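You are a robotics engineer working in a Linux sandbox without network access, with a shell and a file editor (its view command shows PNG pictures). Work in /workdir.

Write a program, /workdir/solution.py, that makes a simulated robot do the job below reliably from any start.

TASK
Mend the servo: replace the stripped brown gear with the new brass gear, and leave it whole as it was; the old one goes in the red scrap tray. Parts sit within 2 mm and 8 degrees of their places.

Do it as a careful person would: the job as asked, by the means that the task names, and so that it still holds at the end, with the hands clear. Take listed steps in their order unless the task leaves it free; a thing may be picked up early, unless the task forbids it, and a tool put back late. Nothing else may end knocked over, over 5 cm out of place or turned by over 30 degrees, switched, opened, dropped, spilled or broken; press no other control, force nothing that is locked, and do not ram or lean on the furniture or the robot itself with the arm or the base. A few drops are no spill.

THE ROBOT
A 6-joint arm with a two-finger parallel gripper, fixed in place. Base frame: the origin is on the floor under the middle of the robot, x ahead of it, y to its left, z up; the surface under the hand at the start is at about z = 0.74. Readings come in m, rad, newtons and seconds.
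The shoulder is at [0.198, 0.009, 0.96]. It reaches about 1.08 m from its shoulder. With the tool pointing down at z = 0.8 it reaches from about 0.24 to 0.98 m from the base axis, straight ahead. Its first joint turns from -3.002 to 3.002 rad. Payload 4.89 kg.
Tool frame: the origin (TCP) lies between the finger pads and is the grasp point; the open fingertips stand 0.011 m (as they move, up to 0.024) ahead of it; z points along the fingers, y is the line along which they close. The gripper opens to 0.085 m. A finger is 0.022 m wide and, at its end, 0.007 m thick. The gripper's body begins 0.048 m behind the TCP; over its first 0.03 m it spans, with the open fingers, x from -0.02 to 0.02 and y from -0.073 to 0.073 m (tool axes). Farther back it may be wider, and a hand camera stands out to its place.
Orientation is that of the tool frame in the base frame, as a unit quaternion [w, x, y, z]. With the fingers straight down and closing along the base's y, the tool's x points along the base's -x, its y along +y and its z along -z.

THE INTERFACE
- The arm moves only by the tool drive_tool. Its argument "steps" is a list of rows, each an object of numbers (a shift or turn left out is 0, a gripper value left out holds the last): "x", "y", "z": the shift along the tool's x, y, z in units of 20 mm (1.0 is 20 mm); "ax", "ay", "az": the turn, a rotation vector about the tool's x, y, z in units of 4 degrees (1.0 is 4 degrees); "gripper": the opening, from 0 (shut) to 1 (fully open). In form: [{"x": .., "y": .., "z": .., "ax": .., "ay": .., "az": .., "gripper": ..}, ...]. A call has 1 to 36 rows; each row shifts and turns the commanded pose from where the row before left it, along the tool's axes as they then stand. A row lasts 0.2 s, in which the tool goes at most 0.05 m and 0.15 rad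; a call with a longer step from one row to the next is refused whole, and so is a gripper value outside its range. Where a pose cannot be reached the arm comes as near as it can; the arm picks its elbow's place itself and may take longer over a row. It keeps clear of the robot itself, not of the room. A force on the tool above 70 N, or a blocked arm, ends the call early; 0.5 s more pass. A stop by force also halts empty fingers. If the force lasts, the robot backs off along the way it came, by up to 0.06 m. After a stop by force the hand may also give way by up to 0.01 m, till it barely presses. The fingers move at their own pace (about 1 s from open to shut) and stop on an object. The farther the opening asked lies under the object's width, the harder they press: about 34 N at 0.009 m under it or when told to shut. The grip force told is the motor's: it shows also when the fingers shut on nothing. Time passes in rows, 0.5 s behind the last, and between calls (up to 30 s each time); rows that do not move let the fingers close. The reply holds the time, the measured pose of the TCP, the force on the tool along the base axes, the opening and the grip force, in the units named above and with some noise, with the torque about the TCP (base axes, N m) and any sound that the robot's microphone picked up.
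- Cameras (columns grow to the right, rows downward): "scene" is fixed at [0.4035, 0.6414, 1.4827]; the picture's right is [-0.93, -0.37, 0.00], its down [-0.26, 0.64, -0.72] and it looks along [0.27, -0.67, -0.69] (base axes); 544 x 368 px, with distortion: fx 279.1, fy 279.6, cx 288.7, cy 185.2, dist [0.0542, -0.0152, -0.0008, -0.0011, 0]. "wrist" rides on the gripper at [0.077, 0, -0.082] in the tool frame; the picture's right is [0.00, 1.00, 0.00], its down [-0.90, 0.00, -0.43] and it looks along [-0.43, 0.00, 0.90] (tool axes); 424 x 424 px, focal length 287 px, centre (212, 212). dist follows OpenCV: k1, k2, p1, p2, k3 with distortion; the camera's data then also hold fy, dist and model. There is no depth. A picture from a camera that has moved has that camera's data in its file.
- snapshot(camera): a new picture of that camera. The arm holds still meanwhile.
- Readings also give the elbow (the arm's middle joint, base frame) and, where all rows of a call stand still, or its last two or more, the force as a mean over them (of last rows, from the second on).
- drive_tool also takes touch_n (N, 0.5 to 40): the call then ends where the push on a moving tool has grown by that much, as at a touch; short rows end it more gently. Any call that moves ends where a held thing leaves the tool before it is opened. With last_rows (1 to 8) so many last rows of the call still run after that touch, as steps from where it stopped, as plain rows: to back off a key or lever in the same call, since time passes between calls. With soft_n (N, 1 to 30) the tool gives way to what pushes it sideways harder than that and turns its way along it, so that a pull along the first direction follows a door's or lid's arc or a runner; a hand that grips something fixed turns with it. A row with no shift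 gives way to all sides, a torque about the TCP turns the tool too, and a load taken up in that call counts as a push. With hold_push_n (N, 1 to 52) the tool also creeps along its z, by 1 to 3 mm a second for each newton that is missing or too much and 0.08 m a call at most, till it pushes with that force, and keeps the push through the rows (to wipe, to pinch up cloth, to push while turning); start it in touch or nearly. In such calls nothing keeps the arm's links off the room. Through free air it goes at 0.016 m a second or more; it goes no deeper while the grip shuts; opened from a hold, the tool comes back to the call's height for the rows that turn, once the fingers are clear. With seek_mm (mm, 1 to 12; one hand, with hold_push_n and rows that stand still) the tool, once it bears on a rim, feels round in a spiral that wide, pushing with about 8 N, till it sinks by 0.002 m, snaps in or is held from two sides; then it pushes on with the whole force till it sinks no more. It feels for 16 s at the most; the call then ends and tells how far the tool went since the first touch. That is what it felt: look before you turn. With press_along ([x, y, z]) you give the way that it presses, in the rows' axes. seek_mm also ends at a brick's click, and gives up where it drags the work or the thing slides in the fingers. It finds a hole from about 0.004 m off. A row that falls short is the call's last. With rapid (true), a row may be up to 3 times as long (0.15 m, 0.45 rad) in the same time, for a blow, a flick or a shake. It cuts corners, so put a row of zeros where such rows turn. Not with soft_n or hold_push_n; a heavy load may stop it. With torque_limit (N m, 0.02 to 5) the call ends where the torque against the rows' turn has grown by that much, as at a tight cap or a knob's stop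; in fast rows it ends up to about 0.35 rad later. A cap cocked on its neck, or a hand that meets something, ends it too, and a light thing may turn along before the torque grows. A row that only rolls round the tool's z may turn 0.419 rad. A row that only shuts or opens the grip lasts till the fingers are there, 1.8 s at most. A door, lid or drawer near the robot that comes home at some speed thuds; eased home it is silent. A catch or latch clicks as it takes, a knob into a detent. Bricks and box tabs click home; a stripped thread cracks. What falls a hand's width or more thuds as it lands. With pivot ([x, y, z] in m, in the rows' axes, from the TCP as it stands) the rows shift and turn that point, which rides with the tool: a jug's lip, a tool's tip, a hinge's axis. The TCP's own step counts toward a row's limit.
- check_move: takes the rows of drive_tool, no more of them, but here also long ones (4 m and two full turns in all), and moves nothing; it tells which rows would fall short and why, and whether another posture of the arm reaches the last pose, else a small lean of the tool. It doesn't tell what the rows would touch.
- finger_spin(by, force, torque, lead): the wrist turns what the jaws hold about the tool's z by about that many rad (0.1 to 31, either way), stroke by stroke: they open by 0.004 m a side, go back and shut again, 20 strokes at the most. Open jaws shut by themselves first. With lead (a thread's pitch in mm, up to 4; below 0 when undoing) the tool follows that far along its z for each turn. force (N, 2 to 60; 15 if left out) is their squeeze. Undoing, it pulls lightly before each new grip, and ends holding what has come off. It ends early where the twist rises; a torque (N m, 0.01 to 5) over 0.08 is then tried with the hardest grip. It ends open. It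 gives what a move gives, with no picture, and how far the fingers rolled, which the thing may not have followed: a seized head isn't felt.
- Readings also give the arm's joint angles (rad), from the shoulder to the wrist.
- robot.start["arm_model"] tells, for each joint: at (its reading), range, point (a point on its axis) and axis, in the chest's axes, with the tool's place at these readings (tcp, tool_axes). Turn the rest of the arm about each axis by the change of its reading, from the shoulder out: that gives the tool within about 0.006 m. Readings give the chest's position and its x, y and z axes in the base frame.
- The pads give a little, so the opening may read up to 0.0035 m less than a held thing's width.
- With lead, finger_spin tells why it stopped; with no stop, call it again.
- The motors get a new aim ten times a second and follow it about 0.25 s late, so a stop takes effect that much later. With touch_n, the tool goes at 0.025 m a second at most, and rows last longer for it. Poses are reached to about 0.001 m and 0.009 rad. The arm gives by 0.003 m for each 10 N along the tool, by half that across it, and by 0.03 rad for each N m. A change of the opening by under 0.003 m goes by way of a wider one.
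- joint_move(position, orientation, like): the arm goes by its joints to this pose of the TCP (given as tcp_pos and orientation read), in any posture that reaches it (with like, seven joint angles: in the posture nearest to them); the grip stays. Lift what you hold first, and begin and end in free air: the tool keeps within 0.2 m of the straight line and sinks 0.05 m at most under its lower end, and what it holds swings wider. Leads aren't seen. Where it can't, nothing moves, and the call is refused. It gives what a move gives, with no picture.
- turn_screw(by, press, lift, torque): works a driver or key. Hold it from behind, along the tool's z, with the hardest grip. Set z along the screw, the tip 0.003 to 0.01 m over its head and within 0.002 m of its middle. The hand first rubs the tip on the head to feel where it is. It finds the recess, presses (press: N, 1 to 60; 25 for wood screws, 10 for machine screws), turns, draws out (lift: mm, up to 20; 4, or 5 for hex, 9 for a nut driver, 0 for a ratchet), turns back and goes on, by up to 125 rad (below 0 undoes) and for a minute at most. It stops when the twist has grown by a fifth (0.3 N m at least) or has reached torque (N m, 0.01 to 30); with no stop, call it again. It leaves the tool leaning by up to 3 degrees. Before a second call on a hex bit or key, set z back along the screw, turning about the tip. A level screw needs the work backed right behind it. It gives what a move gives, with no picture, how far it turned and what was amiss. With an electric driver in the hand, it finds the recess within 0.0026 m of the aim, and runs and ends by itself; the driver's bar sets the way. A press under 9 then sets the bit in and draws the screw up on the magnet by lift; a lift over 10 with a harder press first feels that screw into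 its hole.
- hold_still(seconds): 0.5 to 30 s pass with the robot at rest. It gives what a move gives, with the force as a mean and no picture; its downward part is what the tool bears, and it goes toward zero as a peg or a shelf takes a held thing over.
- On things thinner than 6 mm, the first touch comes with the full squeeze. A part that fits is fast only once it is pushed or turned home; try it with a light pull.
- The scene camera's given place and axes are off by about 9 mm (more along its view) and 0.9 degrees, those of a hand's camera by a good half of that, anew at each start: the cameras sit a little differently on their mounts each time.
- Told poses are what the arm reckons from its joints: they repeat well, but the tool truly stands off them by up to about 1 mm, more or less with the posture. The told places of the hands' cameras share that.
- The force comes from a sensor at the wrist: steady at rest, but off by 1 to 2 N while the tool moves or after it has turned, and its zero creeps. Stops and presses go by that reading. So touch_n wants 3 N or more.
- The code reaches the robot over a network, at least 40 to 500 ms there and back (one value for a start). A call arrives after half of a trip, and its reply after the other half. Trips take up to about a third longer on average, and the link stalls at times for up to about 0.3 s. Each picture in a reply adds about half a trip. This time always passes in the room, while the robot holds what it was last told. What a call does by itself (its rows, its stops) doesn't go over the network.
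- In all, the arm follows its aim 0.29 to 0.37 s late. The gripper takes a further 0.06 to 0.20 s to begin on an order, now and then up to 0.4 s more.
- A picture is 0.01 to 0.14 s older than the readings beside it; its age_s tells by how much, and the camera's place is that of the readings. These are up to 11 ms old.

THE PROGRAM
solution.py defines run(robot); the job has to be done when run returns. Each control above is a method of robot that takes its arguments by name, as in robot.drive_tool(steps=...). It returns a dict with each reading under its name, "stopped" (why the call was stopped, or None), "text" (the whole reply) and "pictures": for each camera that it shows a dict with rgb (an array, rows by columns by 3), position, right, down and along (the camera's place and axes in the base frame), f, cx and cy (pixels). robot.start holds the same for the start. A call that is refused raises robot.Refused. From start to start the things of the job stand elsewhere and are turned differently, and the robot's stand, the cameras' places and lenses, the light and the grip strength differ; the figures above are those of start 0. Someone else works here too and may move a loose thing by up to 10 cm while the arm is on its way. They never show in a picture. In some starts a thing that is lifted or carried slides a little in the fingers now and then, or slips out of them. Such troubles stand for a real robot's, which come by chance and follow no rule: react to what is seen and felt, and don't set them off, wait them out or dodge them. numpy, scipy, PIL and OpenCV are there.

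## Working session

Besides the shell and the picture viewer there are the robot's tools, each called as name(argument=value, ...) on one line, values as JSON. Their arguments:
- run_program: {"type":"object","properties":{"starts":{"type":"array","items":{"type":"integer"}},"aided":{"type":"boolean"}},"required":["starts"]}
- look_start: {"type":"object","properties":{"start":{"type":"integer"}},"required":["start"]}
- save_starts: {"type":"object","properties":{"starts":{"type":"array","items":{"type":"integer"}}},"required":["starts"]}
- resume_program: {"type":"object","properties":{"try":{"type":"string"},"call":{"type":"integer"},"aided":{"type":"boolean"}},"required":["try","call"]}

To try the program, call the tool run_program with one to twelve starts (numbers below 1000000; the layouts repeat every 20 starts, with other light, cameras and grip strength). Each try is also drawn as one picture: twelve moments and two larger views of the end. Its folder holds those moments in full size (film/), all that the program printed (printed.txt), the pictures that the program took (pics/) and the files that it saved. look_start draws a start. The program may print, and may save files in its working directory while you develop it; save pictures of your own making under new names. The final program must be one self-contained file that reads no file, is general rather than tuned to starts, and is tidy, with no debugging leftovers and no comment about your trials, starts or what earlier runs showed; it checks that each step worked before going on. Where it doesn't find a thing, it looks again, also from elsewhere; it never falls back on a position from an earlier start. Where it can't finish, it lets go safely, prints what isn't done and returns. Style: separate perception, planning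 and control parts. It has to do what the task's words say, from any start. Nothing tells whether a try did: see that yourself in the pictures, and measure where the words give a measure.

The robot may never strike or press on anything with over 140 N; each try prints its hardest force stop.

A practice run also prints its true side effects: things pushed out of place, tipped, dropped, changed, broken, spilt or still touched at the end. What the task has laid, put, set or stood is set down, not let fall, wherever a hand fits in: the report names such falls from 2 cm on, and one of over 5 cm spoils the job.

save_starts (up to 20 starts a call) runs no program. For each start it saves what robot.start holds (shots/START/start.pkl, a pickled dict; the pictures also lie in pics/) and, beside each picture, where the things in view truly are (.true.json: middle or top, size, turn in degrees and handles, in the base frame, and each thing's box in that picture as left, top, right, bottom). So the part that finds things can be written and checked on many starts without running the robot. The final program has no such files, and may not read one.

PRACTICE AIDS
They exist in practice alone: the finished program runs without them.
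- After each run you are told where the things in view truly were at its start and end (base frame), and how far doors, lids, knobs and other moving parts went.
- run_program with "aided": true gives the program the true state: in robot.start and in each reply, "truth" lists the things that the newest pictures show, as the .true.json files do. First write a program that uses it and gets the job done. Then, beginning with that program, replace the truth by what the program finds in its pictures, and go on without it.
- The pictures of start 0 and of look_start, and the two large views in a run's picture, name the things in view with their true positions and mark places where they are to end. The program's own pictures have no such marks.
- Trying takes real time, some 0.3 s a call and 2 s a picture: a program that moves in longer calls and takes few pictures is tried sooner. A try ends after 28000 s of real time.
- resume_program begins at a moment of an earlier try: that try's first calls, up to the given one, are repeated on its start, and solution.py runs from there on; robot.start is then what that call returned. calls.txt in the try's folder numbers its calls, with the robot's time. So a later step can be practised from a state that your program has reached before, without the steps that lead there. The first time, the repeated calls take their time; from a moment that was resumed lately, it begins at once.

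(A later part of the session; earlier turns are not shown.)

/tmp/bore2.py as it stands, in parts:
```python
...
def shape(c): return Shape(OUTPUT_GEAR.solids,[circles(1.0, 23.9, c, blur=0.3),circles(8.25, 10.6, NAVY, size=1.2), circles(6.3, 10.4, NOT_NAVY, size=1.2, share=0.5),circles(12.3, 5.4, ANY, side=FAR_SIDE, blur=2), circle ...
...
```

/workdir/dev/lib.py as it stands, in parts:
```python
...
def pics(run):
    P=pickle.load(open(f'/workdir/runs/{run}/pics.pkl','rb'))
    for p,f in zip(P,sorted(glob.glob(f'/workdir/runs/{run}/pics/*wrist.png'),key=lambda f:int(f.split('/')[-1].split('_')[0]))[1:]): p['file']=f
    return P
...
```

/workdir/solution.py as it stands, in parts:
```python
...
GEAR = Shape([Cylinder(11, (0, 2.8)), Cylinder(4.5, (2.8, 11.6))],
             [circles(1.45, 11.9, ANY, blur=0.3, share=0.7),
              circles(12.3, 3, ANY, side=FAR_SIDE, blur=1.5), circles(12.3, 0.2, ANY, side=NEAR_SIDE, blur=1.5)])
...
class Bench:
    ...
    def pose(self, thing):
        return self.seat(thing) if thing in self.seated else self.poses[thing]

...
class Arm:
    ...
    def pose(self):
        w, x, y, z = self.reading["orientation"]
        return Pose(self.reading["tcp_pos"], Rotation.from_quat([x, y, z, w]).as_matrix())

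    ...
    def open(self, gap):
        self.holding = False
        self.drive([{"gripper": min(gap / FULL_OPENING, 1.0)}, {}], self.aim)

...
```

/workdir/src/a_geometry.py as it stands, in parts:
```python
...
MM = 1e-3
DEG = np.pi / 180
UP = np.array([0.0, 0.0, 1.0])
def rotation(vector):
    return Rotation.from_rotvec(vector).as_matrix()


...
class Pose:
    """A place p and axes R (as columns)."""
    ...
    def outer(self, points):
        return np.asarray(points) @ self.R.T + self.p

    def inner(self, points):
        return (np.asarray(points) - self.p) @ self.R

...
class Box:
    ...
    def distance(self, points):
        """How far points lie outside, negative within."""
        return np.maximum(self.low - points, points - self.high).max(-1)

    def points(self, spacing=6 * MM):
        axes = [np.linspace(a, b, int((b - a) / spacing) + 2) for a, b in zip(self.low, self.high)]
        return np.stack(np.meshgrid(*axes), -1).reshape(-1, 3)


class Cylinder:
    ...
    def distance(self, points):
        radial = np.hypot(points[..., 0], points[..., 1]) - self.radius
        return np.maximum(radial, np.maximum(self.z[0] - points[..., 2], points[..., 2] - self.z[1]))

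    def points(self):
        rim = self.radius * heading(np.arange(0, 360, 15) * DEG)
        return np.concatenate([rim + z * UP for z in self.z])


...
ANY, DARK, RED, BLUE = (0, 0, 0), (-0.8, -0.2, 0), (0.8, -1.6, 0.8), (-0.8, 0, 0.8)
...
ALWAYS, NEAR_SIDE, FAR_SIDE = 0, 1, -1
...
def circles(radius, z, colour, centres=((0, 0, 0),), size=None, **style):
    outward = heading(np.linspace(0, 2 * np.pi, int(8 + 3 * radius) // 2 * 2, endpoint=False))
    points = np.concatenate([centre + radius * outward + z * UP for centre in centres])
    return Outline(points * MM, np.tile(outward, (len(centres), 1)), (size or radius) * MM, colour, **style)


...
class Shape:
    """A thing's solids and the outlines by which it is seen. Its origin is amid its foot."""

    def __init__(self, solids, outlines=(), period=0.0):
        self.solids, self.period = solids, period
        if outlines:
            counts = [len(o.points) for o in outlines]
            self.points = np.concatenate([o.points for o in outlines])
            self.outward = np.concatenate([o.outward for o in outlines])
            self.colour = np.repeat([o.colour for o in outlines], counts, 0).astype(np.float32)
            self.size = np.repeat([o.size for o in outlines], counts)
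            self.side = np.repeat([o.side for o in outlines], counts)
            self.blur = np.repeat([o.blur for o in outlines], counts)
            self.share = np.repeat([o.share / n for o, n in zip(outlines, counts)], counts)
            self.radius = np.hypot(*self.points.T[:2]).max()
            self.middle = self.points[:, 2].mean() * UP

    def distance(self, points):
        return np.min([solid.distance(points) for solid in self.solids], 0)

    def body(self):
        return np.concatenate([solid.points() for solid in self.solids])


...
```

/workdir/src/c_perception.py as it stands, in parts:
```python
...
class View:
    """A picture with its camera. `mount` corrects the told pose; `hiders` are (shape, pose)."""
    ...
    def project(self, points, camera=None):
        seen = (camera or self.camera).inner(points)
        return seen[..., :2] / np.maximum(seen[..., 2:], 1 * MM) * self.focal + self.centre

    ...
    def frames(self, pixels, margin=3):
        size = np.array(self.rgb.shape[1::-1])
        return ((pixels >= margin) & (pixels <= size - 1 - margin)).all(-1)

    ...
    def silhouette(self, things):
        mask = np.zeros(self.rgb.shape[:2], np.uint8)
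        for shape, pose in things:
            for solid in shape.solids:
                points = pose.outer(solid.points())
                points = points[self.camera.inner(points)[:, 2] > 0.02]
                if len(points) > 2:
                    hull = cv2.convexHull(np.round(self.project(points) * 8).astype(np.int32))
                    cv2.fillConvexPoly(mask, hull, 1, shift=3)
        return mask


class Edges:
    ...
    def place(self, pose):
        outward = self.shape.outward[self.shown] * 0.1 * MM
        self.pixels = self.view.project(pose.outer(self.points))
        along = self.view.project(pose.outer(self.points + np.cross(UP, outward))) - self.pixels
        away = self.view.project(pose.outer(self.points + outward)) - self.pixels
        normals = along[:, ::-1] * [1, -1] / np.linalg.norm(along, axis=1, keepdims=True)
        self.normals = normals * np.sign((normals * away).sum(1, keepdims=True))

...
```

```bash
cd /workdir; cat src/e_*.py src/f_*.py
```

```text
# ======================================================================================
# Control
# ======================================================================================

ROW_SHIFT, ROW_TURN, MOST_ROWS = 20 * MM, 4 * DEG, 36


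class Unfinished(Exception):
    """A step cannot be done."""


class Slipped(Exception):
    """The held part has left the fingers."""


def path_rows(start, goal, step):
    """Rows along the straight line from start to goal, turning the way that the wrist can."""
    def swing(pose):
        return wrap(pose.yaw - homeward(pose.p))

    turn = (swing(goal) - swing(start) + wrap(homeward(goal.p) - homeward(start.p))) * UP
    lean = rotation_vector(goal.R @ start.turned(turn).R.T)
    shift = goal.p - start.p
    count = int(max(np.linalg.norm(shift) / step, np.linalg.norm(turn + lean) / 0.12)) + 1
    poses = [start.turned(t * turn).turned(t * lean).shifted(t * shift) for t in np.linspace(0, 1, count + 1)]
    changes = [a.inverse() @ b for a, b in zip(poses, poses[1:])]
    return [dict(zip(("x", "y", "z", "ax", "ay", "az"),
                     np.r_[change.p / ROW_SHIFT, rotation_vector(change.R) / ROW_TURN].tolist()))
            for change in changes]


class Arm:
    """Moves the tool. Rows shift the commanded pose, so that pose is kept track of as `aim`."""

    def __init__(self, robot):
        self.robot, self.reading = robot, robot.start
        self.aim = self.pose
        self.holding, self.snapped = False, False

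    @property
    def pose(self):
        w, x, y, z = self.reading["orientation"]
        return Pose(self.reading["tcp_pos"], Rotation.from_quat([x, y, z, w]).as_matrix())

    @property
    def gap(self):
        return self.reading["finger_gap"]

    @property
    def hand(self):
        return hand_shape(self.gap), self.pose

    @property
    def load(self):
        return self.reading.get("mean force", self.reading["ft_force"])[2]

    def drive(self, rows, goal, **options):
        """Run rows that lead to goal; returns whether they ran to their end."""
        for first in range(0, len(rows), MOST_ROWS):
            self.reading = self.robot.drive_tool(steps=rows[first:first + MOST_ROWS], **options)
            self.snapped |= "snap" in str(self.reading.get("heard"))
            slipped = self.holding and (self.gap < 2 * MM or "left the tool" in str(self.reading["stopped"]))
            if slipped or self.reading["stopped"]:
                break
        self.aim = goal.at_height(self.pose.p[2]) if self.reading["stopped"] else goal
        off = self.aim.inverse() @ self.pose
        if np.linalg.norm(off.p) > 6 * MM or np.linalg.norm(rotation_vector(off.R)) > 2 * DEG:
            self.aim = self.pose
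        if slipped:
            self.holding = False
            raise Slipped
        return self.aim is goal

    def move(self, *way, step=35 * MM, rest=2, **options):
        rows = [row for start, goal in zip((self.aim, *way), way) for row in path_rows(start, goal, step)]
        return self.drive(rows + [{}] * rest, way[-1], **options)

    def rise(self, by, step=15 * MM, rest=0):
        return self.move(self.aim.shifted(by * UP), step=step, rest=rest)

    def travel(self, goal, over):
        """Go to goal, crossing no lower than the height over; returns whether the arm reaches that far."""
        height = max(over, goal.p[2], self.aim.p[2])
        above = drawn_in(goal.at_height(height))
        if self.aim.p[2] < height - 3 * MM:
            self.move(drawn_in(self.aim.at_height(height)), step=25 * MM, rest=0)
        arrived = self.move(above, above, goal)
        if self.reading["stopped"]:
            raise Unfinished("the arm was stopped on its way")
        return arrived

    def trim(self, tolerance):
        """The tool stops up to a millimetre off its aim, differently each time: come in anew till it is near."""
        goal = self.aim
        for attempt in range(10):
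            error = self.pose.p - goal.p
            if np.hypot(*error[:2]) < tolerance * (1 + 0.15 * attempt) and abs(error[2]) < 0.7 * MM:
                return
            self.aim = goal.shifted(0.35 * error)
            self.move(goal.shifted(5 * MM * UP).turned(2 * DEG * UP), goal)

    def lower(self, z):
        """Come straight down to the height z; returns False if something is in the way."""
        return self.move(self.aim.at_height(z), step=4 * MM, touch_n=4)

    def press(self, lowest, force):
        """Go down till something bears the force, ease off and return that height; None if nothing does.

        The force reading is off after a fast move, so the tool should have come down slowly.
        """
        free, height, sinking = self.load, self.pose.p[2], True
        for _ in range(30):
            if sinking and self.load - free < 1 and self.aim.p[2] > lowest + MM:
                self.move(self.aim.at_height(lowest), step=0.8 * MM, rest=0, touch_n=3)
            self.rise(-MM, rest=2)
            height, sinking = self.pose.p[2], self.pose.p[2] < height - 0.5 * MM
            if self.load - free > force:
                self.move(self.aim.at_height(height), rest=0)
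                return height
            if height < lowest:
                break
        return None

    def seek(self, force):
        """Feel round for a way down from where the tool bears; returns the height at which it ends."""
        self.drive([{}] * 3, self.aim, hold_push_n=force, seek_mm=2)
        self.aim = self.pose
        return self.aim.p[2]

    def open(self, gap):
        self.holding = False
        self.drive([{"gripper": min(gap / FULL_OPENING, 1.0)}, {}], self.aim)

    def grip(self, width):
        """Shut the fingers; returns whether they hold something of that width."""
        self.drive([{"gripper": 0.0}, {}, {}], self.aim)
        self.holding = abs(self.gap - width) < 2.5 * MM
        return self.holding


# ======================================================================================
# The job
# ======================================================================================

TRIES = 6


class Scout:
    """Carries the hand camera about and keeps the bench's poses up to date."""

    def __init__(self, robot, arm, bench):
        self.robot, self.arm, self.bench = robot, arm, bench
        self.mount = Pose()

    def look(self, hiders=()):
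        return View(self.robot.snapshot(camera="wrist")["pictures"]["wrist"], self.mount, [*hiders, self.arm.hand])

    def look_from(self, tool, hiders=()):
        self.arm.travel(tool, self.bench.table_z + CARRY_HEIGHT)
        return self.look(hiders)

    def overlook(self, place, hiders=(), aside=0.0):
        tool = Pose.downward([*place[:2], self.bench.table_z + OVERVIEW_HEIGHT], homeward(place))
        return self.look_from(drawn_in(tool @ Pose([0, aside, 0])), hiders)

    def find(self, thing, places, depth=4 * MM):
        """Look for a thing from above each place in turn; it may seem off the table's level by depth.

        What looks like it has to stand on the table when seen from two sides, as a printed picture does not.
        """
        z, before = self.bench.table_z, self.bench.poses.get(thing)
        hiders = [] if thing is SERVO else self.bench.solids(but=[thing])
        for place in places:
            for guess in sightings(self.overlook(place, hiders), thing, z, depth, before):
                if within_reach(guess.p):
                    pose, score = self.from_two_sides(thing.shape, guess, depth, hiders)
                    if score > GOOD_FIT and abs(pose.p[2] - z) < depth + 12 * MM:
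                        return pose
        raise Unfinished(f"the {thing.name} was not found")

    def from_two_sides(self, shape, guess, depth, hiders):
        """A pose near guess, seen from above, and its score. If glare spoils one side, go farther to the other."""
        def sight(aside):
            view = self.overlook(guess.p, hiders, aside)
            pose, score = recognise(view, shape, guess, 0.8 * shape.radius, np.pi, depth)
            return score, aside, view, pose

        (worse, _, second, _), (better, side, first, seen) = sorted(map(sight, (-0.07, 0.07)))
        if worse < CLEAR_FIT < better:
            second = self.overlook(guess.p, hiders, 2.8 * side)
        return triangulate([first, second], shape, seen)

    def find_loose(self, thing):
        before = self.bench.poses.get(thing, self.bench.poses[SERVO])
        pose = self.find(thing, lookouts(before.p))
        yaw = before.yaw if thing in self.bench.poses else homeward(pose.p) + np.pi
        self.bench.poses[thing] = like_turned(pose, thing.shape, yaw)

    def hints(self):
        """Places where the scene camera shows something like the servo or the scrap tray."""
        start = self.robot.start
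        joints = [(Shape([Box(*[(-75, 75)] * 3)]), Pose(np.add(point, start["chest position"])))
                  for point in start["arm_model"]["point"][:-1]]
        view = View(start["pictures"]["scene"], hiders=joints)
        return [place for thing in (SERVO, TRAY)
                for place in list(filter(within_reach, patches(view, thing, self.bench.table_z)[:8]))[:1]]

    def find_servo(self):
        """Find the closed servo, and use it to learn how the hand camera sits and how high the table is."""
        places = self.hints() + sweep(self.arm.pose.p)
        for attempt in range(TRIES):
            servo = self.find(SERVO, places, 15 * MM)
            places.insert(0, servo.p)
            turn = (0, 30, -30)[attempt % 3] * DEG
            view = self.look_from(Pose.downward(servo.p + 0.2 * UP, homeward(servo.p) + turn))
            servo, _ = recognise(view, CLOSED_SERVO, servo, 15 * MM, depth=5 * MM)
            wheel, score = recognise(view, WHEEL, servo.shifted(RED_WHEEL.seat[2] * MM * UP), 28 * MM, np.pi)
            if score < FAIR_FIT:
                continue
            if servo.inner(wheel.p)[0] > 0:
                servo = servo.turned(np.pi * UP)
            views = []
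            for tool in calibration_poses(wheel.p, max(servo.p[2], self.bench.table_z)):
                self.arm.move(tool)
                views.append(self.look())
            mount, (servo, wheel), scores = calibrate(views, [(CLOSED_SERVO, servo), (WHEEL, wheel)])
            if scores[:, 0].min() < FAIR_FIT or np.median(scores[:, 1]) < GOOD_FIT:
                continue
            if table_z := self.feel_height(servo):
                self.mount = mount.shifted((table_z - servo.p[2]) * UP @ view.told.R)
                self.bench.table_z, self.bench.poses[SERVO] = table_z, servo.at_height(table_z)
                return
        raise Unfinished("the servo could not be measured")

    def feel_height(self, servo):
        """The table's height, by a touch on the wheel: pictures cannot tell a higher table from a lower camera."""
        wheel = servo.outer(np.array(RED_WHEEL.seat) * MM)
        stack = wheel[2] - servo.p[2] + WHEEL_HEIGHT + fingertip_reach(0)
        low, high = np.sort([servo.p[2], self.bench.table_z]) + stack
        self.arm.move(Pose.downward([*wheel[:2], high + 28 * MM], homeward(wheel)))
        self.arm.open(0)
        self.arm.lower(high + 12 * MM)
        height = self.arm.press(low - 10 * MM, 2)
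        self.arm.rise(20 * MM)
        return height and height - stack

    def check_servo(self, view):
        """Update the servo's pose from a close view; returns whether it still is about where it was."""
        bench, before = self.bench, self.bench.poses[SERVO]
        pose, score = recognise(view, OPEN_SERVO, before, 8 * MM, 6 * DEG)
        if score < GOOD_FIT:
            pose = like_turned(self.find(SERVO, lookouts(before.p)), CLOSED_SERVO, before.yaw)
        bench.poses[SERVO] = pose.at_height(bench.table_z)
        return score >= GOOD_FIT and level_distance(pose.p, before.p) < 3 * MM

    def check_tray(self, view):
        """Update the scrap tray's pose from a view; returns whether it still is about where it was."""
        before = self.bench.poses[TRAY]
        pose, score = recognise(view, SCRAP_TRAY, before, 15 * MM, 6 * DEG)
        if score < FAIR_FIT:
            self.find_loose(TRAY)
            return False
        self.bench.poses[TRAY] = pose
        return level_distance(pose.p, before.p) < 5 * MM

    def parking_place(self, part):
        servo = self.bench.poses[SERVO].p
        centre = servo + 0.14 * heading(homeward(servo))
        for aside in (0, -0.12, 0.12):
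            if pose := parking_pose(part, self.bench, *bare_table(self.overlook(centre, aside=aside), centre)):
                return pose
        raise Unfinished(f"there is no room to lay the {part.name}")

    def measurements(self, part):
        """Yield a part's pose as seen from one side and from just over its grasp, and then with the other side."""
        bench, seated = self.bench, part in self.bench.seated
        for turn in (60 * DEG, -45 * DEG):
            hiders = bench.solids(but=[part, SERVO] if seated else [part]) + [(MIDDLE_PIN, bench.poses[SERVO])]
            hover = hover_pose(part, bench.pose(part), hiders)
            turn *= np.sign(wrap(homeward(hover.p) - hover.yaw) or 1)
            side = self.look_from(hover.turned(turn * UP).at_height(bench.table_z + CARRY_HEIGHT), hiders)
            pose, score = recognise(side, part.shape, bench.pose(part), (5 if seated else 25) * MM, 24 * DEG)
            if score > FAIR_FIT:
                near = self.look_from(hover_pose(part, pose, hiders), hiders)
                pose, score = triangulate([side, near], part.shape, pose)
            if score > FAIR_FIT:
                yield pose

    def locate(self, part):
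        """Measure a loose part, and search for it if it is not where it was."""
        for _ in range(TRIES):
            if pose := next(self.measurements(part), None):
                self.bench.poses[part] = pose
                return pose
            self.find_loose(part)
        raise Unfinished(f"the {part.name} could not be measured")

    def locate_seat(self, part):
        """Measure the servo from just over the grasp of a part that sits on it."""
        bench = self.bench
        for _ in range(TRIES):
            if self.check_servo(self.look_from(hover_pose(part, bench.seat(part)), bench.solids(but=[SERVO]))):
                return bench.seat(part)
        raise Unfinished("the servo could not be measured")

    def sees_seated(self, part, aside, above, turn):
        """Whether a part is seen at its seat, and off it by no more than these."""
        for pose in self.measurements(part):
            off = self.locate_seat(part).inverse() @ pose
            if np.hypot(*off.p[:2]) < aside and -2 * MM < off.p[2] < above and abs(off.yaw) < turn:
                return True
        return False


class Mender:
    """Takes the steps of the job, and checks each."""

    def __init__(self, robot):
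        self.arm, self.bench = Arm(robot), Bench()
        self.scout = Scout(robot, self.arm, self.bench)
        self.held = None            # the part in the hand
        self.grip = None            # its pose in the tool frame
        self.rest = None            # where it can be laid aside
        self.home = None            # the part that was last felt to go home
        self.misses = 0             # grasps that have failed in a row
        self.regrips = Counter()    # how often each part was laid aside to be gripped anew

    def steps(self):
        """Each step's name, action, check and thing."""
        return ([("find the servo, the scrap tray and the brass gear", self.survey, self.is_found, BRASS_GEAR)]
                + [(f"take off the {part.name}", self.take_off, self.is_off, part)
                   for part in (RED_WHEEL, BLACK_COVER, GREY_GEAR)]
                + [("put the brown gear in the scrap tray", self.scrap, self.is_scrapped, BROWN_GEAR)]
                + [(f"fit the {part.name}", self.fit, self.is_fitted, part)
                   for part in (BRASS_GEAR, GREY_GEAR, BLACK_COVER, RED_WHEEL)]
                + [("see that the brown gear is still in the scrap tray", self.scrap, self.is_scrapped, BROWN_GEAR)])

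    def take(self, action, check, part):
        """Repeat an action until its check passes."""
        for _ in range(TRIES):
            if check(part):
                return
            try:
                action(part)
            except Slipped:
                self.note_slip()
        if not check(part):
            raise Unfinished(f"each try with the {part.name} failed")

    # Checks

    def is_found(self, part):
        return part in self.bench.poses

    def is_off(self, part):
        return part not in self.bench.seated and self.scout.locate(part) is not None

    def is_scrapped(self, part):
        bench = self.bench
        if part in bench.seated:
            return False
        view = self.scout.overlook(bench.poses[TRAY].p, bench.solids(but=[TRAY, part]))
        self.scout.check_tray(view)
        pose, score = recognise(view, part.shape, bench.poses[part], 50 * MM)
        return score > GOOD_FIT and TRAY_INSIDE.distance(bench.poses[TRAY].inner(pose.p)) < 0

    def is_fitted(self, part):
        return part is self.home and self.scout.sees_seated(part, aside=1.7 * MM, above=part.slack, turn=5 * DEG)

    # Actions

    def survey(self, spare):
        self.scout.find_servo()
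        self.scout.find_loose(TRAY)
        self.scout.find_loose(spare)

    def take_off(self, part):
        self.rest = self.scout.parking_place(part)
        if self.pick(part):
            self.lay_aside()

    def scrap(self, part):
        bench, self.rest = self.bench, None
        if not self.pick(part):
            return
        for _ in range(TRIES):
            tray = bench.poses[TRAY].p
            place = Pose.upright([*tray[:2], bench.table_z + TRAY_FLOOR], homeward(tray) + np.pi)
            view = self.look_past_part(place, 25 * MM, bench.solids(but=[TRAY]))
            if self.scout.check_tray(view) and self.set_down(place):
                return
        self.lay_aside()

    def fit(self, part):
        """Put a part on its seat. One that seems to have slid is gripped anew, and after two times led by feel."""
        self.home = None
        if not self.pick(part):
            return
        for nudge in NUDGES:
            if not self.sight_seat(part) and self.regrips[part] < 2:
                break
            if self.insert(part, nudge):
                self.bench.seated.add(part)
                self.home = part
                self.let_go()
                return
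        self.regrips[part] += 1
        self.lay_aside()

    # Handling

    def carry_to(self, tool):
        if not self.arm.travel(tool, self.bench.table_z + CARRY_HEIGHT):
            raise Unfinished("a place is out of the arm's reach")

    def pick(self, part):
        """Grip a part and lift it clear; returns whether that worked."""
        arm, bench = self.arm, self.bench
        arm.open(part.width + FINGER_ROOM)
        if part in bench.seated:
            pose, turn = self.scout.locate_seat(part), 0
        else:
            pose = self.rest = self.scout.locate(part)
            turns = grasp_turns(part, pose, bench.solids(but=[part]))
            turn = turns[self.misses // 2 % len(turns)]
        tool = grasp_pose(part, pose.turned(turn * UP))
        if turn:
            self.carry_to(tool.at_height(bench.table_z + CARRY_HEIGHT))
        arm.move(tool.shifted(HOVER * UP))
        arm.trim(0.35 * MM)
        if not (arm.lower(tool.p[2]) and arm.grip(part.width)):
            self.misses += 1
            arm.open(part.width + FINGER_ROOM)
            arm.rise(HOVER)
            return False
        grip = tool.inverse() @ (pose if part.shape.period else pose.turned(turn * UP))
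        self.held, self.grip, self.misses = part, grip.shifted((arm.pose.inner(pose.p) - grip.p) * [1, 0, 1]), 0
        bench.seated.discard(part)
        bench.poses.pop(part, None)
        arm.rise(part.entry + 3 * MM, 3 * MM)
        return True

    def let_go(self):
        part, self.held = self.held, None
        self.arm.open(part.width + FINGER_ROOM)
        self.arm.rise(HOVER, 10 * MM, rest=1)

    def note_slip(self):
        """See whether a part that has left the fingers fell on its seat; if not, it is looked for below them."""
        bench, part, last = self.bench, self.held, self.arm.pose @ self.grip
        self.held = None
        self.arm.rise(HOVER)
        self.arm.open(part.width + FINGER_ROOM)
        bench.seated.add(part)
        if not self.scout.sees_seated(part, aside=3 * MM, above=part.entry + 3 * MM, turn=np.pi):
            bench.seated.remove(part)
            bench.poses[part] = Pose.upright([*last.p[:2], bench.table_z], last.yaw)

    def set_down(self, pose):
        """Lower the held part to pose, and let go if it is felt to stand there; returns whether it does."""
        tool = pose @ self.grip.inverse()
        self.carry_to(tool.shifted(HOVER * UP))
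        if not (self.arm.lower(tool.p[2] + 10 * MM) and self.arm.press(tool.p[2] - 10 * MM, 2)):
            return False
        self.bench.poses[self.held] = pose
        self.let_go()
        return True

    def lay_aside(self):
        for _ in range(TRIES):
            if self.rest and self.set_down(self.rest):
                return
            self.rest = self.scout.parking_place(self.held)
        raise Unfinished(f"the {self.held.name} could not be set down")

    def look_past_part(self, pose, back, hiders):
        """Look at the place where the held part is to go, with the hand drawn back from it."""
        tool = (pose @ self.grip.inverse()).at_height(self.bench.table_z + CARRY_HEIGHT + 10 * MM)
        view = self.scout.look_from(tool @ Pose([-back, 0, 0]), hiders)
        view.hiders.append((self.held.shape, self.arm.pose @ self.grip))
        return view

    def sight_seat(self, part):
        """Measure the servo and the part in the fingers; returns False if the part has slid in them."""
        bench = self.bench
        for _ in range(TRIES):
            view = self.look_past_part(bench.seat(part), 25 * MM + part.shape.radius, bench.solids(but=[SERVO]))
            if self.scout.check_servo(view):
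                view.hiders = [self.arm.hand]
                grip = held_pose(view, part.shape, self.grip, self.arm.pose)
                self.grip = grip or self.grip
                return grip is not None
        raise Unfinished("the servo could not be measured")

    def insert(self, part, nudge):
        """Lower the held part on its seat, feeling for it if need be; returns whether it went home."""
        arm, seat = self.arm, self.bench.seat(part)
        tool = seat.shifted(seat.R @ nudge) @ self.grip.inverse()

        def is_home(height):
            return arm.snapped or height < tool.p[2] + part.slack

        self.carry_to(tool.shifted((part.clear + 8 * MM) * UP))
        arm.snapped = False
        arm.trim(0.25 * MM)
        arm.lower(tool.p[2] + part.entry + 3 * MM)
        height = arm.press(tool.p[2] - 5 * MM, part.push)
        if height and (is_home(height) or is_home(arm.seek(part.push))):
            return True
        arm.rise(part.entry + 3 * MM, 3 * MM)
        return False

    def leave(self):
        """Set down what is still held, and take the hand clear."""
        with suppress(Slipped, Unfinished):
            if self.held:
                self.lay_aside()
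        self.arm.holding = False
        self.arm.move(drawn_in(self.arm.aim.at_height(self.bench.table_z + OVERVIEW_HEIGHT)), step=25 * MM)


def run(robot):
    mender = Mender(robot)
    steps = mender.steps()
    try:
        while steps:
            mender.take(*steps[0][1:])
            steps.pop(0)
        print("The servo is mended and the brown gear is in the scrap tray.")
    except (Unfinished, robot.Refused) as reason:
        print(f"Stopped: {reason}. Not done: {'; '.join(step[0] for step in steps)}.")
    mender.leave()
```

```bash
cd /workdir; cat dev/build.sh dev/wrap.py dev/lib.py dev/finds.py dev/sheet.py; echo ------; cat /tmp/x_full.py; echo -----; cat /tmp/x_land.py
```

```text
#!/bin/bash
cd /workdir; cat src/[a-f]_*.py > solution.py; [ "$1" = dev ] && cat dev/wrap.py >> solution.py; [ -n "$2" ] && cat $2 >> solution.py; python -c "import solution" ; rm -rf __pycache__; wc -l solution.py


# ---- development logging (not part of the final program) ----
import pickle as _pk, sys as _sys, traceback as _tb, time as _time
Pose.tilt=property(lambda s: np.arccos(np.clip(s.R[2,2],-1,1)))
_L=[]; _notes=[]; _T={}
def _f(v,k=1000,n=1): return '['+' '.join(f'{x*k:.{n}f}' for x in np.ravel(v))+']'
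def _s(v):
    if isinstance(v,Pose): return f'{_f(v.p,n=2)}@{v.yaw/DEG:.1f}/{min(v.tilt,np.pi-v.tilt)/DEG:.1f}'
    if isinstance(v,Thing): return v.name
    if isinstance(v,Shape): return ([k for k,x in globals().items() if x is v]+['shape'])[0]
    if isinstance(v,View): return f'view{getattr(v,"n","")}'
    if isinstance(v,(list,tuple)): return '('+', '.join(map(_s,v[:6]))+')'
    if isinstance(v,np.ndarray): return _f(v,1,3) if v.size<13 else 'array'
    if isinstance(v,float): return f'{v:.4f}'
    return str(v) if isinstance(v,(int,str,type(None),np.bool_)) else getattr(v,'__name__','.')
_depth=[0]
def _trace(owner,name,enter=False):
    g=globals() if owner is None else None
    fn=g.get(name) if g else getattr(owner,name,None)
    if fn is None: return
    def w(*a,**k):
        head=f"{name}({', '.join(_s(x) for x in a[0 if g else 1:])})"
        if enter: _L.append('  '*_depth[0]+'> '+head)
        _depth[0]+=1
        try: r=fn(*a,**k)
        except Exception as e:
            _L.append('  '*_depth[0]+f'! {head} {e!r}')
            if name in _STEPS: _notes.append(f'{head} {e!r}')
            raise
        finally: _depth[0]-=1
        _L.append('  '*_depth[0]+f'= {head} -> {_s(r)}')
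        if name in _WATCH and (r is None or r is False or r is np.False_): _notes.append(f"{name}({_s(a[1]) if len(a)>1 and isinstance(a[1],Thing) else ''})")
        if name=='find_loose' and a[0].bench.seated!=Bench().seated: _notes.append('FIND '+a[1].name)
        if name=='is_fitted' and not r and a[1] in a[0].bench.seated: _notes.append('UNFIT '+a[1].name)
        if name=='is_scrapped' and not r and a[1] not in a[0].bench.seated: _notes.append('UNSCRAPPED')
        return r
    if g: g[name]=w
    else: setattr(owner,name,w)
_STEPS=('survey','take_off','scrap','fit','is_off','is_scrapped','is_fitted')
_WATCH=('pick','insert','sight_seat','measure','check_servo','check_tray','feel_height','lower','press','set_down')
for _n in('recognise','calibrate','parking_pose','held_pose'): _trace(None,_n)
for _n in('press','lower','grip','seek'): _trace(Arm,_n)
_trim=Arm.trim
def _trim2(self,*a):
    n=len(_L); e=self.pose.p-self.aim.p; _trim(self,*a); _L.append('  '*_depth[0]+f'= trim {_f(e)} -> {_f(self.pose.p-self.aim.p)} in {len(_L)-n}')
Arm.trim=_trim2
for _c in(Scout,Mender):
    for _n in list(vars(_c)):
        if _n[0]!='_' and _n not in('measurements','look','look_from','overlook','steps','carry_to','take','look_past_part') and callable(vars(_c)[_n]): _trace(_c,_n,True)
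_refine=refine
def refine(views,*a,**k):
    r=_refine(views,*a,**k)
    if len(views)>1: _L.append('  '*_depth[0]+f'= refine {_s(views)} {_s(a[0])} {_s(a[1])} -> {_s(r)}')
    return r
_look=Scout.look; _pics=[]
def _look2(self,*a,**k):
    v=_look(self,*a,**k); v.n=len(_pics)
    who=[f.name for f in _tb.extract_stack() if f.name not in('w','_look2','look_from','<genexpr>','<listcomp>')][-1]
    p=dict(self.robot.pic); p.update(gap=self.arm.gap,mount=(self.mount.p,self.mount.R),tag=who,truth=list(_T.values()),table_z=self.bench.table_z); _pics.append(p)
    return v
Scout.look=_look2
class _Robot:
    def __init__(s,r): s.r=r; s.Refused=r.Refused; s.start={k:v for k,v in r.start.items() if k!='truth'}; s.see(r.start); s.gap=1
    def see(s,o):
        out=''
        for t in o.pop('truth',None) or []:
            if 'centre' not in t: continue
            b=_T.get(t['name']); _T[t['name']]=t
            if b and (np.abs(np.subtract(b['centre'],t['centre'])).max()>0.0015 or abs(b.get('tilt',0)-t.get('tilt',0))>1): out+=f" |{t['name'].split()[1]} {_f(t['centre'],n=0)}@{t.get('yaw')}/{t.get('tilt')}"
        return out
    def snapshot(s,**k):
        o=s.r.snapshot(**k); s.pic=o['pictures'][k['camera']]; _L.append('  '*_depth[0]+f'pic {len(_pics)}'+s.see(o)); return o
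    def __getattr__(s,name):
        def call(**k):
            o=getattr(s.r,name)(**k)
            if 'tcp_pos' not in o: _L.append(f'{name} {o.get("text")}'); return o
            R=Rotation.from_quat(np.roll(o['orientation'],-1)).as_matrix()
            st=(o['stopped'] or '').replace('the force on the tool changed by as much as was asked','TOUCH').split('; the commanded')[0]
            if st and 'TOUCH' not in st: _notes.append('SANK' if 'it sank' in st else st[:120])
            F=o.get('mean force',o['ft_force'])
            if np.linalg.norm(F)>14: _notes.append(f"F{_f(F,1,0)}@{o['clock']}")
            _L.append('  '*_depth[0]+f"{o['clock']} n{len(k.get('steps',[]))}{'t' if 'touch_n' in k else ''} {_f(o['tcp_pos'])}@{Pose(R=R).yaw/DEG:.1f}/{180-Pose(R=R).tilt/DEG:.1f} F{_f(F,1)} g{o['finger_gap']*1000:.1f} {st} {o.get('heard') or ''}"+s.see(o))
            return o
        return call
_run=run
def run(robot):
    t=_time.process_time()
    try: _run(_Robot(robot))
    except Exception: _L.append(_tb.format_exc()); _notes.append(_tb.format_exc()[-500:])
    open('log.txt','w').write('\n'.join(_L)+'\n'); _pk.dump([{k:v for k,v in p.items() if k!='rgb'} for p in _pics],open('pics.pkl','wb'))
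    if _T:
        def P(n): t=[t for t in _T.values() if n in t['name']][0]; return Pose.upright([*t['centre'][:2],t['foot_top_z'][0]],t['yaw']*DEG),t['tilt']
        S=P('vice')[0]; bad=[]
        try:
            for n,seat in (('wheel',RED_WHEEL.seat),('cover',BLACK_COVER.seat),('output',GREY_GEAR.seat),('brass',BRASS_GEAR.seat),('bearing',(-16,0,73)),('first',(1,0,54)),('second',(-16,0,58))):
                p,tilt=P(n); o=S.inverse()@p
                if np.linalg.norm(o.p/MM-seat)>1.9 or tilt>2 or (n in('wheel','cover') and abs(o.yaw)>4*DEG): bad.append(f'{n}{_f(o.p-np.array(seat)*MM)}@{o.yaw/DEG:.0f}/{tilt}')
            if level_distance(P('brown')[0].p,P('red scrap')[0].p)>.04: bad.append('brown')
        except IndexError: bad.append('?')
        print('TRUTH', bad or 'ok',end='; ')
    print(f'{len(_pics)} pics cpu {_time.process_time()-t:.0f};','; '.join(_notes)[:700])
import glob,pickle,time,re,sys,json
exec(''.join(open(f).read() for f in sorted(glob.glob('/workdir/src/[a-f]_*.py'))))
np.set_printoptions(precision=2,suppress=True,linewidth=170)
def pics(run):
    P=pickle.load(open(f'/workdir/runs/{run}/pics.pkl','rb'))
    for p,f in zip(P,sorted(glob.glob(f'/workdir/runs/{run}/pics/*wrist.png'),key=lambda f:int(f.split('/')[-1].split('_')[0]))[1:]): p['file']=f
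    return P
def mk(p,m=None):
    v=View(dict(p,rgb=cv2.imread(p['file'])[...,::-1]),m or Pose(*p['mount'])); v.tool=v.told@Pose([0.077,0,-0.0815],rotation([0,-25.5*DEG,0])@rotation(90*DEG*UP)).inverse(); v.hiders=[(hand_shape(p['gap']),v.tool)]; return v
def truth(p,n):
    t=[t for t in p['truth'] if n in t['name']][0]; return Pose.upright([*t['centre'][:2],t['foot_top_z'][0]],t['yaw']*DEG)
def poses(line):
    return [Pose.upright(np.array(m[:3],float)*MM,float(m[3])*DEG) for m in re.findall(r'\[(\S+) (\S+) (\S+)\]@(\S+?)/',line)]
def crop(v,point,r=60,sc=3,marks=()):
    c=v.project(np.array(point)); M=np.array([[sc,0,sc*(r-c[0])],[0,sc,sc*(r-c[1])]],float)
    im=cv2.warpAffine(v.rgb[...,::-1].astype(np.uint8),M,(int(2*r*sc),)*2,flags=cv2.INTER_CUBIC)
    for sh,po in marks:
        for q in Edges(v,sh,po).pixels: cv2.circle(im,tuple(np.round(M@[*q,1]).astype(int).tolist()),1,(0,255,0),-1)
    return im
def mont(ims,c):
    ims=list(ims)
    while len(ims)%c: ims.append(ims[0]*0)
    cv2.imwrite('/workdir/dev/v.png',np.vstack([np.hstack(ims[j:j+c]) for j in range(0,len(ims),c)]))
import re,glob,sys
for f in sorted(glob.glob(f'/workdir/runs/{sys.argv[1]}*/log.txt')):
    out=[]; n=None
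    for l in open(f):
        t=l.strip()
        if m:=re.match(r'> find\((.*?),',t): name=m[1].split()[0]; n=0; sc=[]
        elif n is not None:
            if t.startswith('pic'): n+=1
            if t.startswith('= refine'): sc.append(t[-6:-3])
            if t[2:].startswith('find('): out.append(f'{name}:{n}({" ".join(sc)})'); n=None
    print(f.split('/')[-2],*out)
import sys,glob,cv2,numpy as np
fs=sorted(glob.glob(f'/workdir/runs/{sys.argv[1]}/pics/*wrist.png'))[int(sys.argv[2]):int(sys.argv[3])]
S=200; ims=[]
for f in fs:
    im=cv2.resize(cv2.imread(f),(S,S),interpolation=cv2.INTER_AREA); cv2.putText(im,f.split('/')[-1][:3],(2,14),0,0.5,(0,255,0),1); ims.append(im)
while len(ims)%8: ims.append(ims[0]*0)
cv2.imwrite('/tmp/sheet_%s.png'%sys.argv[1],np.vstack([np.hstack(ims[i:i+8]) for i in range(0,len(ims),8)]))
------

# whole job; each part is let go once over the servo and noticed further on, and each laid part's place is falsified once
_rng=np.random.default_rng()
_pick=Mender.pick; _first=set()
def _pick2(self,part):
    b,arm=self.bench,self.arm; seated=part in b.seated
    new=(part,seated) not in _first; _first.add((part,seated))
    if new and not seated:
        for _ in range(50):
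            q=b.poses[part].shifted(_rng.uniform(.05,.1)*heading(_rng.uniform(0,6.28)))
            if all(level_distance(q.p,o.p)>.09 for t,o in b.poses.items() if t is not part) and np.hypot(*q.p[:2])<np.hypot(*b.poses[part].p[:2])+.02:
                b.poses[part]=q; _notes.append('MOVE '+part.name); break
    r=_pick(self,part)
    if r and seated and new and part is GREY_GEAR:
        arm.move(arm.aim.shifted(_rng.uniform(0,.015)*UP))
        arm.open(part.width+6*MM); arm.move(arm.aim.shifted(0.03*UP),arm.aim.shifted(0.03*UP+0.03*heading(homeward(arm.aim.p)))); arm.open(0); arm.holding=True
        t=[t for t in _T.values() if part.name.split()[0] in t['name']][0]
        _notes.append(f"DROP {part.name} tilt {t['tilt']}")
        arm.rise(0.001)
    return r
Mender.pick=_pick2
_STEPS=(); _WATCH=('pick','insert','lower','press','set_down')
-----

# landing survey: let each part go as the hand starts sideways, look for it, and go on regardless
_rng=np.random.default_rng()
def _where(name):
    t=[t for t in _T.values() if name in t['name']][0]; v=[t for t in _T.values() if 'vice' in t['name']][0]
    S=Pose.upright([*v['centre'][:2],v['foot_top_z'][0]],v['yaw']*DEG)
    return f"{_f(S.inner(t['centre']),n=0)} foot {t['foot_top_z'][0]*1000-740:.0f} tilt {t['tilt']}"
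def _run(robot):
    m=Mender(robot); m.survey(BRASS_GEAR); arm,b=m.arm,m.bench
    for part in (RED_WHEEL,BLACK_COVER,GREY_GEAR,BROWN_GEAR):
        rest=m.rest=m.scout.parking_place(part)
        if not m.pick(part): print('no pick',part.name); break
        arm.move(arm.aim.at_height(b.table_z+CARRY_HEIGHT),step=25*MM,rest=0)
        goal=(rest@m.grip.inverse()).at_height(arm.aim.p[2])
        k=int(_rng.integers(0,4)); rows=[{}]+path_rows(arm.aim,goal,35*MM)[:3]
        rows[k]=dict(rows[k],gripper=(part.width+8*MM)/FULL_OPENING)
        arm.holding=False; arm.drive(rows,goal); arm.aim=arm.pose
        m.scout.overlook(b.poses[SERVO].p)
        out=f"{part.name} k{k} {_where(part.name.split()[0])}"
        try:
            m.held=None; arm.open(part.width+FINGER_ROOM); n=len(_pics)
            m.scout.find_fallen(part,b.seat(part).shifted((goal.p-b.seat(part).p)*0.3))
            out+=f" => {'seat' if part in b.seated else _f(b.poses[SERVO].inner(b.poses[part].p),n=0)} pics {n}+{len(_pics)-n}"
            if part in b.seated:
                m.rest=rest; ok=m.pick(part) or m.pick(part); out+=f' pick {ok}'
                if ok: m.lay_aside(); out+=' '+_where(part.name.split()[0])[-14:]
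                else: b.seated.discard(part)
        except (Unfinished,Slipped) as e: out+=f' !{e!r}'
        print(out)
    m.leave(); _notes.clear()
```

```bash
cd /workdir; for r in 046_start821231 046_start810210 043_start14; do echo == $r; ls runs/$r; cat runs/$r/printed.txt | cut -c1-700; done; grep -n "left the tool" runs/*/log.txt | cut -c1-220
```

```text
== 046_start821231
calls.txt
film
film.png
log.txt
pics
pics.pkl
printed.txt
solution.py
Stopped: the brass gear was not found. Not done: fit the brass gear; fit the output gear; fit the cover; fit the wheel; see that the brown gear is still in the scrap tray.
TRUTH ['wheel[-88.6 -4.1 -84.0]@-0/0', 'cover[-29.5 -113.4 -54.0]@-0/0', 'output[-87.0 73.9 -67.0]@3/0', 'brass[89.0 81.9 -70.0]@174/131', 'bearing[-86.9 72.5 -67.0]@3/0']; 73 pics cpu 16; DROP output gear tilt 0; MOVE brass gear; FIND brass gear; stopped in row 5: the held thing left the tool
== 046_start810210
calls.txt
film
film.png
log.txt
pics
pics.pkl
printed.txt
solution.py
Stopped: each try with the brown gear failed. Not done: put the brown gear in the scrap tray; fit the brass gear; fit the output gear; fit the cover; fit the wheel; see that the brown gear is still in the scrap tray.
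TRUTH ['wheel[43.2 -118.1 -84.0]@-0/0', 'cover[101.4 -80.1 -54.0]@-0/0', 'output[-33.9 -105.7 -67.0]@-5/0', 'brass[219.0 -7.6 -62.0]@-122/0', 'bearing[-33.9 -105.7 -67.0]@-5/0', 'brown']; 61 pics cpu 12; DROP output gear tilt 0; stopped in row 13: the held thing left the tool; UNSCRAPPED; FIND brown gear; lower(); pick(brown gear); UNSCRAPPED; lower(); pick(brown gear); UNSCRAPPED; lower(); pick(brown gear); UNSCRAPPED; lower(); pick(brown gear); UNSCRAPPED; lower(); pick(brown gear); UNSCRAPPED
== 043_start14
calls.txt
film
film.png
log.txt
pics
pics.pkl
printed.txt
solution.py
Stopped: each try with the brass gear failed. Not done: fit the brass gear; fit the output gear; fit the cover; fit the wheel; see that the brown gear is still in the scrap tray.
TRUTH ['wheel[-93.0 -36.0 -84.0]@-0/0', 'cover[-5.1 -115.6 -54.0]@-0/0', 'output[-71.3 -113.3 -67.0]@-1/0', 'brass[90.4 -11.0 -67.0]@110/130', 'bearing[-71.3 -113.3 -67.0]@-1/0']; 93 pics cpu 19; DROP wheel tilt 0; DROP cover tilt 0; DROP output gear tilt 0; MOVE brass gear; stopped in row 11: the held thing left the tool; UNFIT brass gear; pick(brass gear); UNFIT brass gear; pick(brass gear); UNFIT brass gear; pick(brass gear); UNFIT brass gear; pick(brass gear); UNFIT brass gear; pick(brass gear); UNFIT brass gear
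runs/018_start9/log.txt:339:    292.2 n5 [586.6 -343.7 814.4]@94.5/0.2 F[-0.4 -0.5 1.3] g0.0 stopped in row 3: the held thing left the tool  |output [587 -344 752]@-85.0/0 |bearing [587 -344 748]@-85.0/0
runs/019_start2/log.txt:541:    408.5 n5 [541.3 -270.3 890.4]@119.1/0.3 F[-1.1 0.1 0.4] g0.0 stopped in row 5: the held thing left the tool  |output [547 -268 752]@-60.0/0 |bearing [548 -268 748]@-56.0/0
runs/027_start25001/log.txt:430:  358.6 n3 [463.6 -342.3 895.1]@57.9/0.3 F[0.3 0.3 0.4] g0.0 stopped in row 1: the held thing left the tool 
runs/027_start30006/log.txt:341:    282.5 n7 [630.9 499.4 792.8]@-141.4/0.2 F[-0.5 0.0 -0.3] g0.0 stopped in row 7: the held thing left the tool 
runs/037_start600005/log.txt:508:  423.6 n3 [470.7 -308.7 895.7]@101.8/0.1 F[-0.2 0.4 0.3] g0.0 stopped in row 1: the held thing left the tool 
runs/042_start9/log.txt:253:    208.2 n10 [577.5 -182.9 803.7]@94.6/0.4 F[0.9 -1.1 -0.1] g0.0 stopped in row 10: the held thing left the tool thud |gear [574 -157 754]@-83.0/0
runs/043_start14/log.txt:548:    451.9 n11 [614.6 -244.4 895.1]@104.6/0.3 F[0.2 -2.0 -1.6] g0.0 stopped in row 11: the held thing left the tool thud |brass [618 -297 747]@35.0/130
runs/045_start810210/log.txt:351:    291.9 n16 [473.2 473.5 894.3]@-178.3/0.3 F[-2.0 0.2 -0.6] g0.0 stopped in row 8: the held thing left the tool thud |brass [517 430 746]@-174.0/0
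runs/046_start810210/log.txt:352:  289.1 n21 [240.9 582.5 894.5]@-149.7/0.2 F[0.6 -1.0 -0.5] g0.0 stopped in row 13: the held thing left the tool thud |brown [271 584 746]@62.0/180
runs/046_start821231/log.txt:428:    343.8 n5 [666.6 -228.7 894.6]@160.9/0.2 F[0.4 -0.2 -0.1] g0.0 stopped in row 5: the held thing left the tool  |brass [655 -295 747]@126.0/131
```

```bash
cd /workdir; sed -n 180,215p runs/046_start821231/calls.txt | cut -c1-200; grep -n "Slipped" runs/046_start821231/log.txt | head; cat dev/exp.py | head -60
```

```text
180 322.5 s drive_tool
181 322.7 s snapshot
182 327.2 s drive_tool
183 327.4 s snapshot
184 331.4 s drive_tool
185 331.5 s snapshot
186 333.0 s drive_tool
187 334.6 s drive_tool
188 337.6 s drive_tool
189 339.4 s drive_tool
190 341.6 s drive_tool
191 343.8 s drive_tool
192 345.2 s drive_tool
193 346.8 s drive_tool
194 349.6 s drive_tool
195 349.8 s snapshot
196 353.3 s drive_tool
197 353.5 s snapshot
198 354.6 s drive_tool
199 356.4 s drive_tool
200 356.6 s snapshot
201 357.7 s drive_tool
202 360.7 s drive_tool
203 360.9 s snapshot
204 364.0 s drive_tool
205 364.2 s snapshot
206 365.4 s drive_tool
207 367.1 s drive_tool
208 367.3 s snapshot
209 368.6 s drive_tool
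210 369.6 s drive_tool
211 373.8 s drive_tool
212 373.9 s snapshot
213 378.9 s drive_tool
214 379.0 s snapshot
215 381.5 s drive_tool
244:  ! take_off(output gear) Slipped()
429:    ! sight_seat(brass gear) Slipped()
430:  ! fit(brass gear) Slipped()
def run(robot):
    arm=Arm(robot); rng=np.random.default_rng(0); out={}
    home=Pose.downward([0.5,-0.2,0.92],110*DEG)
    for k in range(100):
        v=k%4
        goal=home.shifted(rng.uniform(-.03,.03,3)).turned(rng.uniform(-.3,.3)*UP); arm.move(goal); ms=[]
        for it in range(8):
            error=arm.pose.p-goal.p; miss=np.hypot(*error[:2])+1e-9; ms.append(miss)
            if miss<.25*MM: break
            aside=4*MM
            arm.aim=goal.shifted(error*.3)
            step, turn = np.cross(UP, error) * aside / miss, -min(miss / aside,.2) * UP
            way=[goal.shifted(step), goal.shifted(step).turned(turn), goal.turned(turn), goal]
            if v==0: arm.move(*way)
            if v==1: arm.move(*[w for w in way for _ in(0,1)])
            if v==2: arm.move(goal.shifted(5*MM*(heading(2.4*it)+UP)).turned(6*DEG*UP),goal)
            if v==3: arm.move(goal.shifted(5*MM*UP).turned(2*DEG*UP),goal)
        out.setdefault(v,[]).append(ms)
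    open('log.txt','w').write('\n'.join(f'{v} {[len(m)-1 for m in e]} {np.sqrt(np.mean(np.square([x for m in e for x in m[1:]])))*1000:.2f}' for v,e in out.items()))
```

```bash
cd /workdir; cat dev/ed.py; cp solution.py dev/final_v5.py; python - <<'E'
import re
def sub(f,a,b):
    s=open(f).read(); assert s.count(a)==1,(f,a,s.count(a)); open(f,'w').write(s.replace(a,b))
f='src/a_geometry.py'
sub(f,'''    """A thing's solids and the outlines by which it is seen. Its origin is amid its foot."""

    def __init__(self, solids, outlines=(), period=0.0):
        self.solids, self.period = solids, period
''','''    """A thing's solids and the outlines by which it is seen, placed by `lie`. Its origin is amid its foot."""

    def __init__(self, solids, outlines=(), period=0.0, lie=Pose()):
        self.solids, self.period, self.lie = solids, period, lie
''')
sub(f,'''            self.points = np.concatenate([o.points for o in outlines])
            self.outward = np.concatenate([o.outward for o in outlines])
''','''            self.points = lie.outer(np.concatenate([o.points for o in outlines]))
            self.outward = np.concatenate([o.outward for o in outlines]) @ lie.R.T
''')
sub(f,'''        return np.min([solid.distance(points) for solid in self.solids], 0)
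''','''        points = self.lie.inner(points)
        return np.min([solid.distance(points) for solid in self.solids], 0)
''')
sub(f,'''        return np.concatenate([solid.points() for solid in self.solids])
''','''        return self.lie.outer(np.concatenate([solid.points() for solid in self.solids]))
''')
f='src/c_perception.py'
sub(f,'points = pose.outer(solid.points())','points = (pose @ shape.lie).outer(solid.points())')
sub(f,'np.cross(UP, outward)','np.cross(self.shape.lie.R[:, 2], outward)')
E
awk 'length>120' src/*.py
cat > /tmp/lies.py <<'E'
exec(open('/workdir/dev/lib.py').read())
UNDER=[circles(1.45,0,ANY,blur=0.3,share=0.7),circles(12.3,0,ANY,side=FAR_SIDE,blur=1.5),circles(12.3,2.8,ANY,side=NEAR_SIDE,blur=1.5)]
INV=Shape(GEAR.solids,UNDER,0,Pose([0,0,12*MM],rotation([0,np.pi,0])))
LEAN=Shape(GEAR.solids,UNDER,2*np.pi,Pose([0,0,11.35*MM],rotation([0,130*DEG,0])))
if __name__=='__main__':
  for run in sorted(glob.glob('/workdir/runs/04[0-6]*')):
    run=run.split('/')[-1]
    try: P=pics(run)
    except Exception: continue
    out=[]
    for i,p in enumerate(P):
        for t in p['truth']:
            if ('brass' in t['name'] or 'brown' in t['name']) and t['tilt']>20:
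                v=View(dict(p,rgb=np.zeros((424,424,3))),Pose(*p['mount']))
                if v.frames(v.project(np.array(t['centre'])),15): out.append(f"{i}:{t['name'].split()[1][:5]}{t['tilt']:.0f}/{np.linalg.norm(v.camera.p-t['centre']):.2f}")
    if out: print(run,' '.join(out[:14]))
E
python /tmp/lies.py
```

```text
def sub(f,a,b):
    import glob
    f=glob.glob(f'/workdir/src/{f}_*.py')[0]
    s=open(f).read(); assert s.count(a)==1,(f,a,s.count(a)); open(f,'w').write(s.replace(a,b))
def between(f,a,b,new):
    import glob
    f=glob.glob(f'/workdir/src/{f}_*.py')[0]
    s=open(f).read(); i=s.index(a); j=s.index(b,i+1) if b else len(s); open(f,'w').write(s[:i]+new+s[j:])
042_start0 78:brown134/0.43 79:brown134/0.23 80:brown134/0.23 81:brown134/0.23 82:brown134/0.26 83:brown134/0.23 84:brown134/0.23 85:brown134/0.24 86:brown134/0.43 91:brown134/0.46 98:brown134/0.48 99:brown134/0.44 100:brown134/0.44 101:brown134/0.24
042_start4 54:brown130/0.42 55:brown130/0.23 56:brown130/0.24 57:brown130/0.24 58:brown130/0.26 59:brown130/0.24 60:brown130/0.24 61:brown130/0.23 62:brown130/0.42 69:brown130/0.45 72:brown130/0.46 73:brown130/0.43 74:brown130/0.43 75:brown130/0.24
042_start5 72:brown131/0.42 74:brown131/0.24 75:brown131/0.24 76:brown131/0.29 77:brown131/0.24 78:brown131/0.24 79:brown131/0.23 80:brown131/0.42 81:brown131/0.43 82:brown131/0.43 83:brown131/0.24 84:brown131/0.17
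042_start8 47:brown36/0.42 48:brown36/0.23 49:brown36/0.25 50:brown36/0.25 51:brown36/0.28 52:brown36/0.25 53:brown36/0.25 54:brown36/0.24 55:brown36/0.43 56:brown36/0.44 57:brown36/0.44 58:brown36/0.24 59:brown36/0.17
043_start14 52:brass130/0.26 53:brass130/0.26 54:brass130/0.26 55:brass130/0.27 56:brass130/0.27 57:brass130/0.26 58:brass130/0.25 59:brass130/0.43 60:brass130/0.45 61:brass130/0.49 62:brass130/0.43 63:brass130/0.43 64:brass130/0.24 65:brass130/0.16
046_start810210 34:brown180/0.22 35:brown180/0.20 36:brown180/0.20 37:brown180/0.24 38:brown180/0.20 39:brown180/0.20 40:brown180/0.44 41:brown180/0.23 42:brown180/0.23 43:brown180/0.42 44:brown180/0.42 45:brown180/0.42 46:brown180/0.22 47:brown180/0.15
046_start821231 45:brass131/0.29 46:brass131/0.27 47:brass131/0.27 48:brass131/0.26 49:brass131/0.27 50:brass131/0.27 51:brass131/0.22 52:brass131/0.26 53:brass131/0.43 56:brass131/0.44 57:brass131/0.49 58:brass131/0.43 59:brass131/0.42 60:brass131/0.48
```

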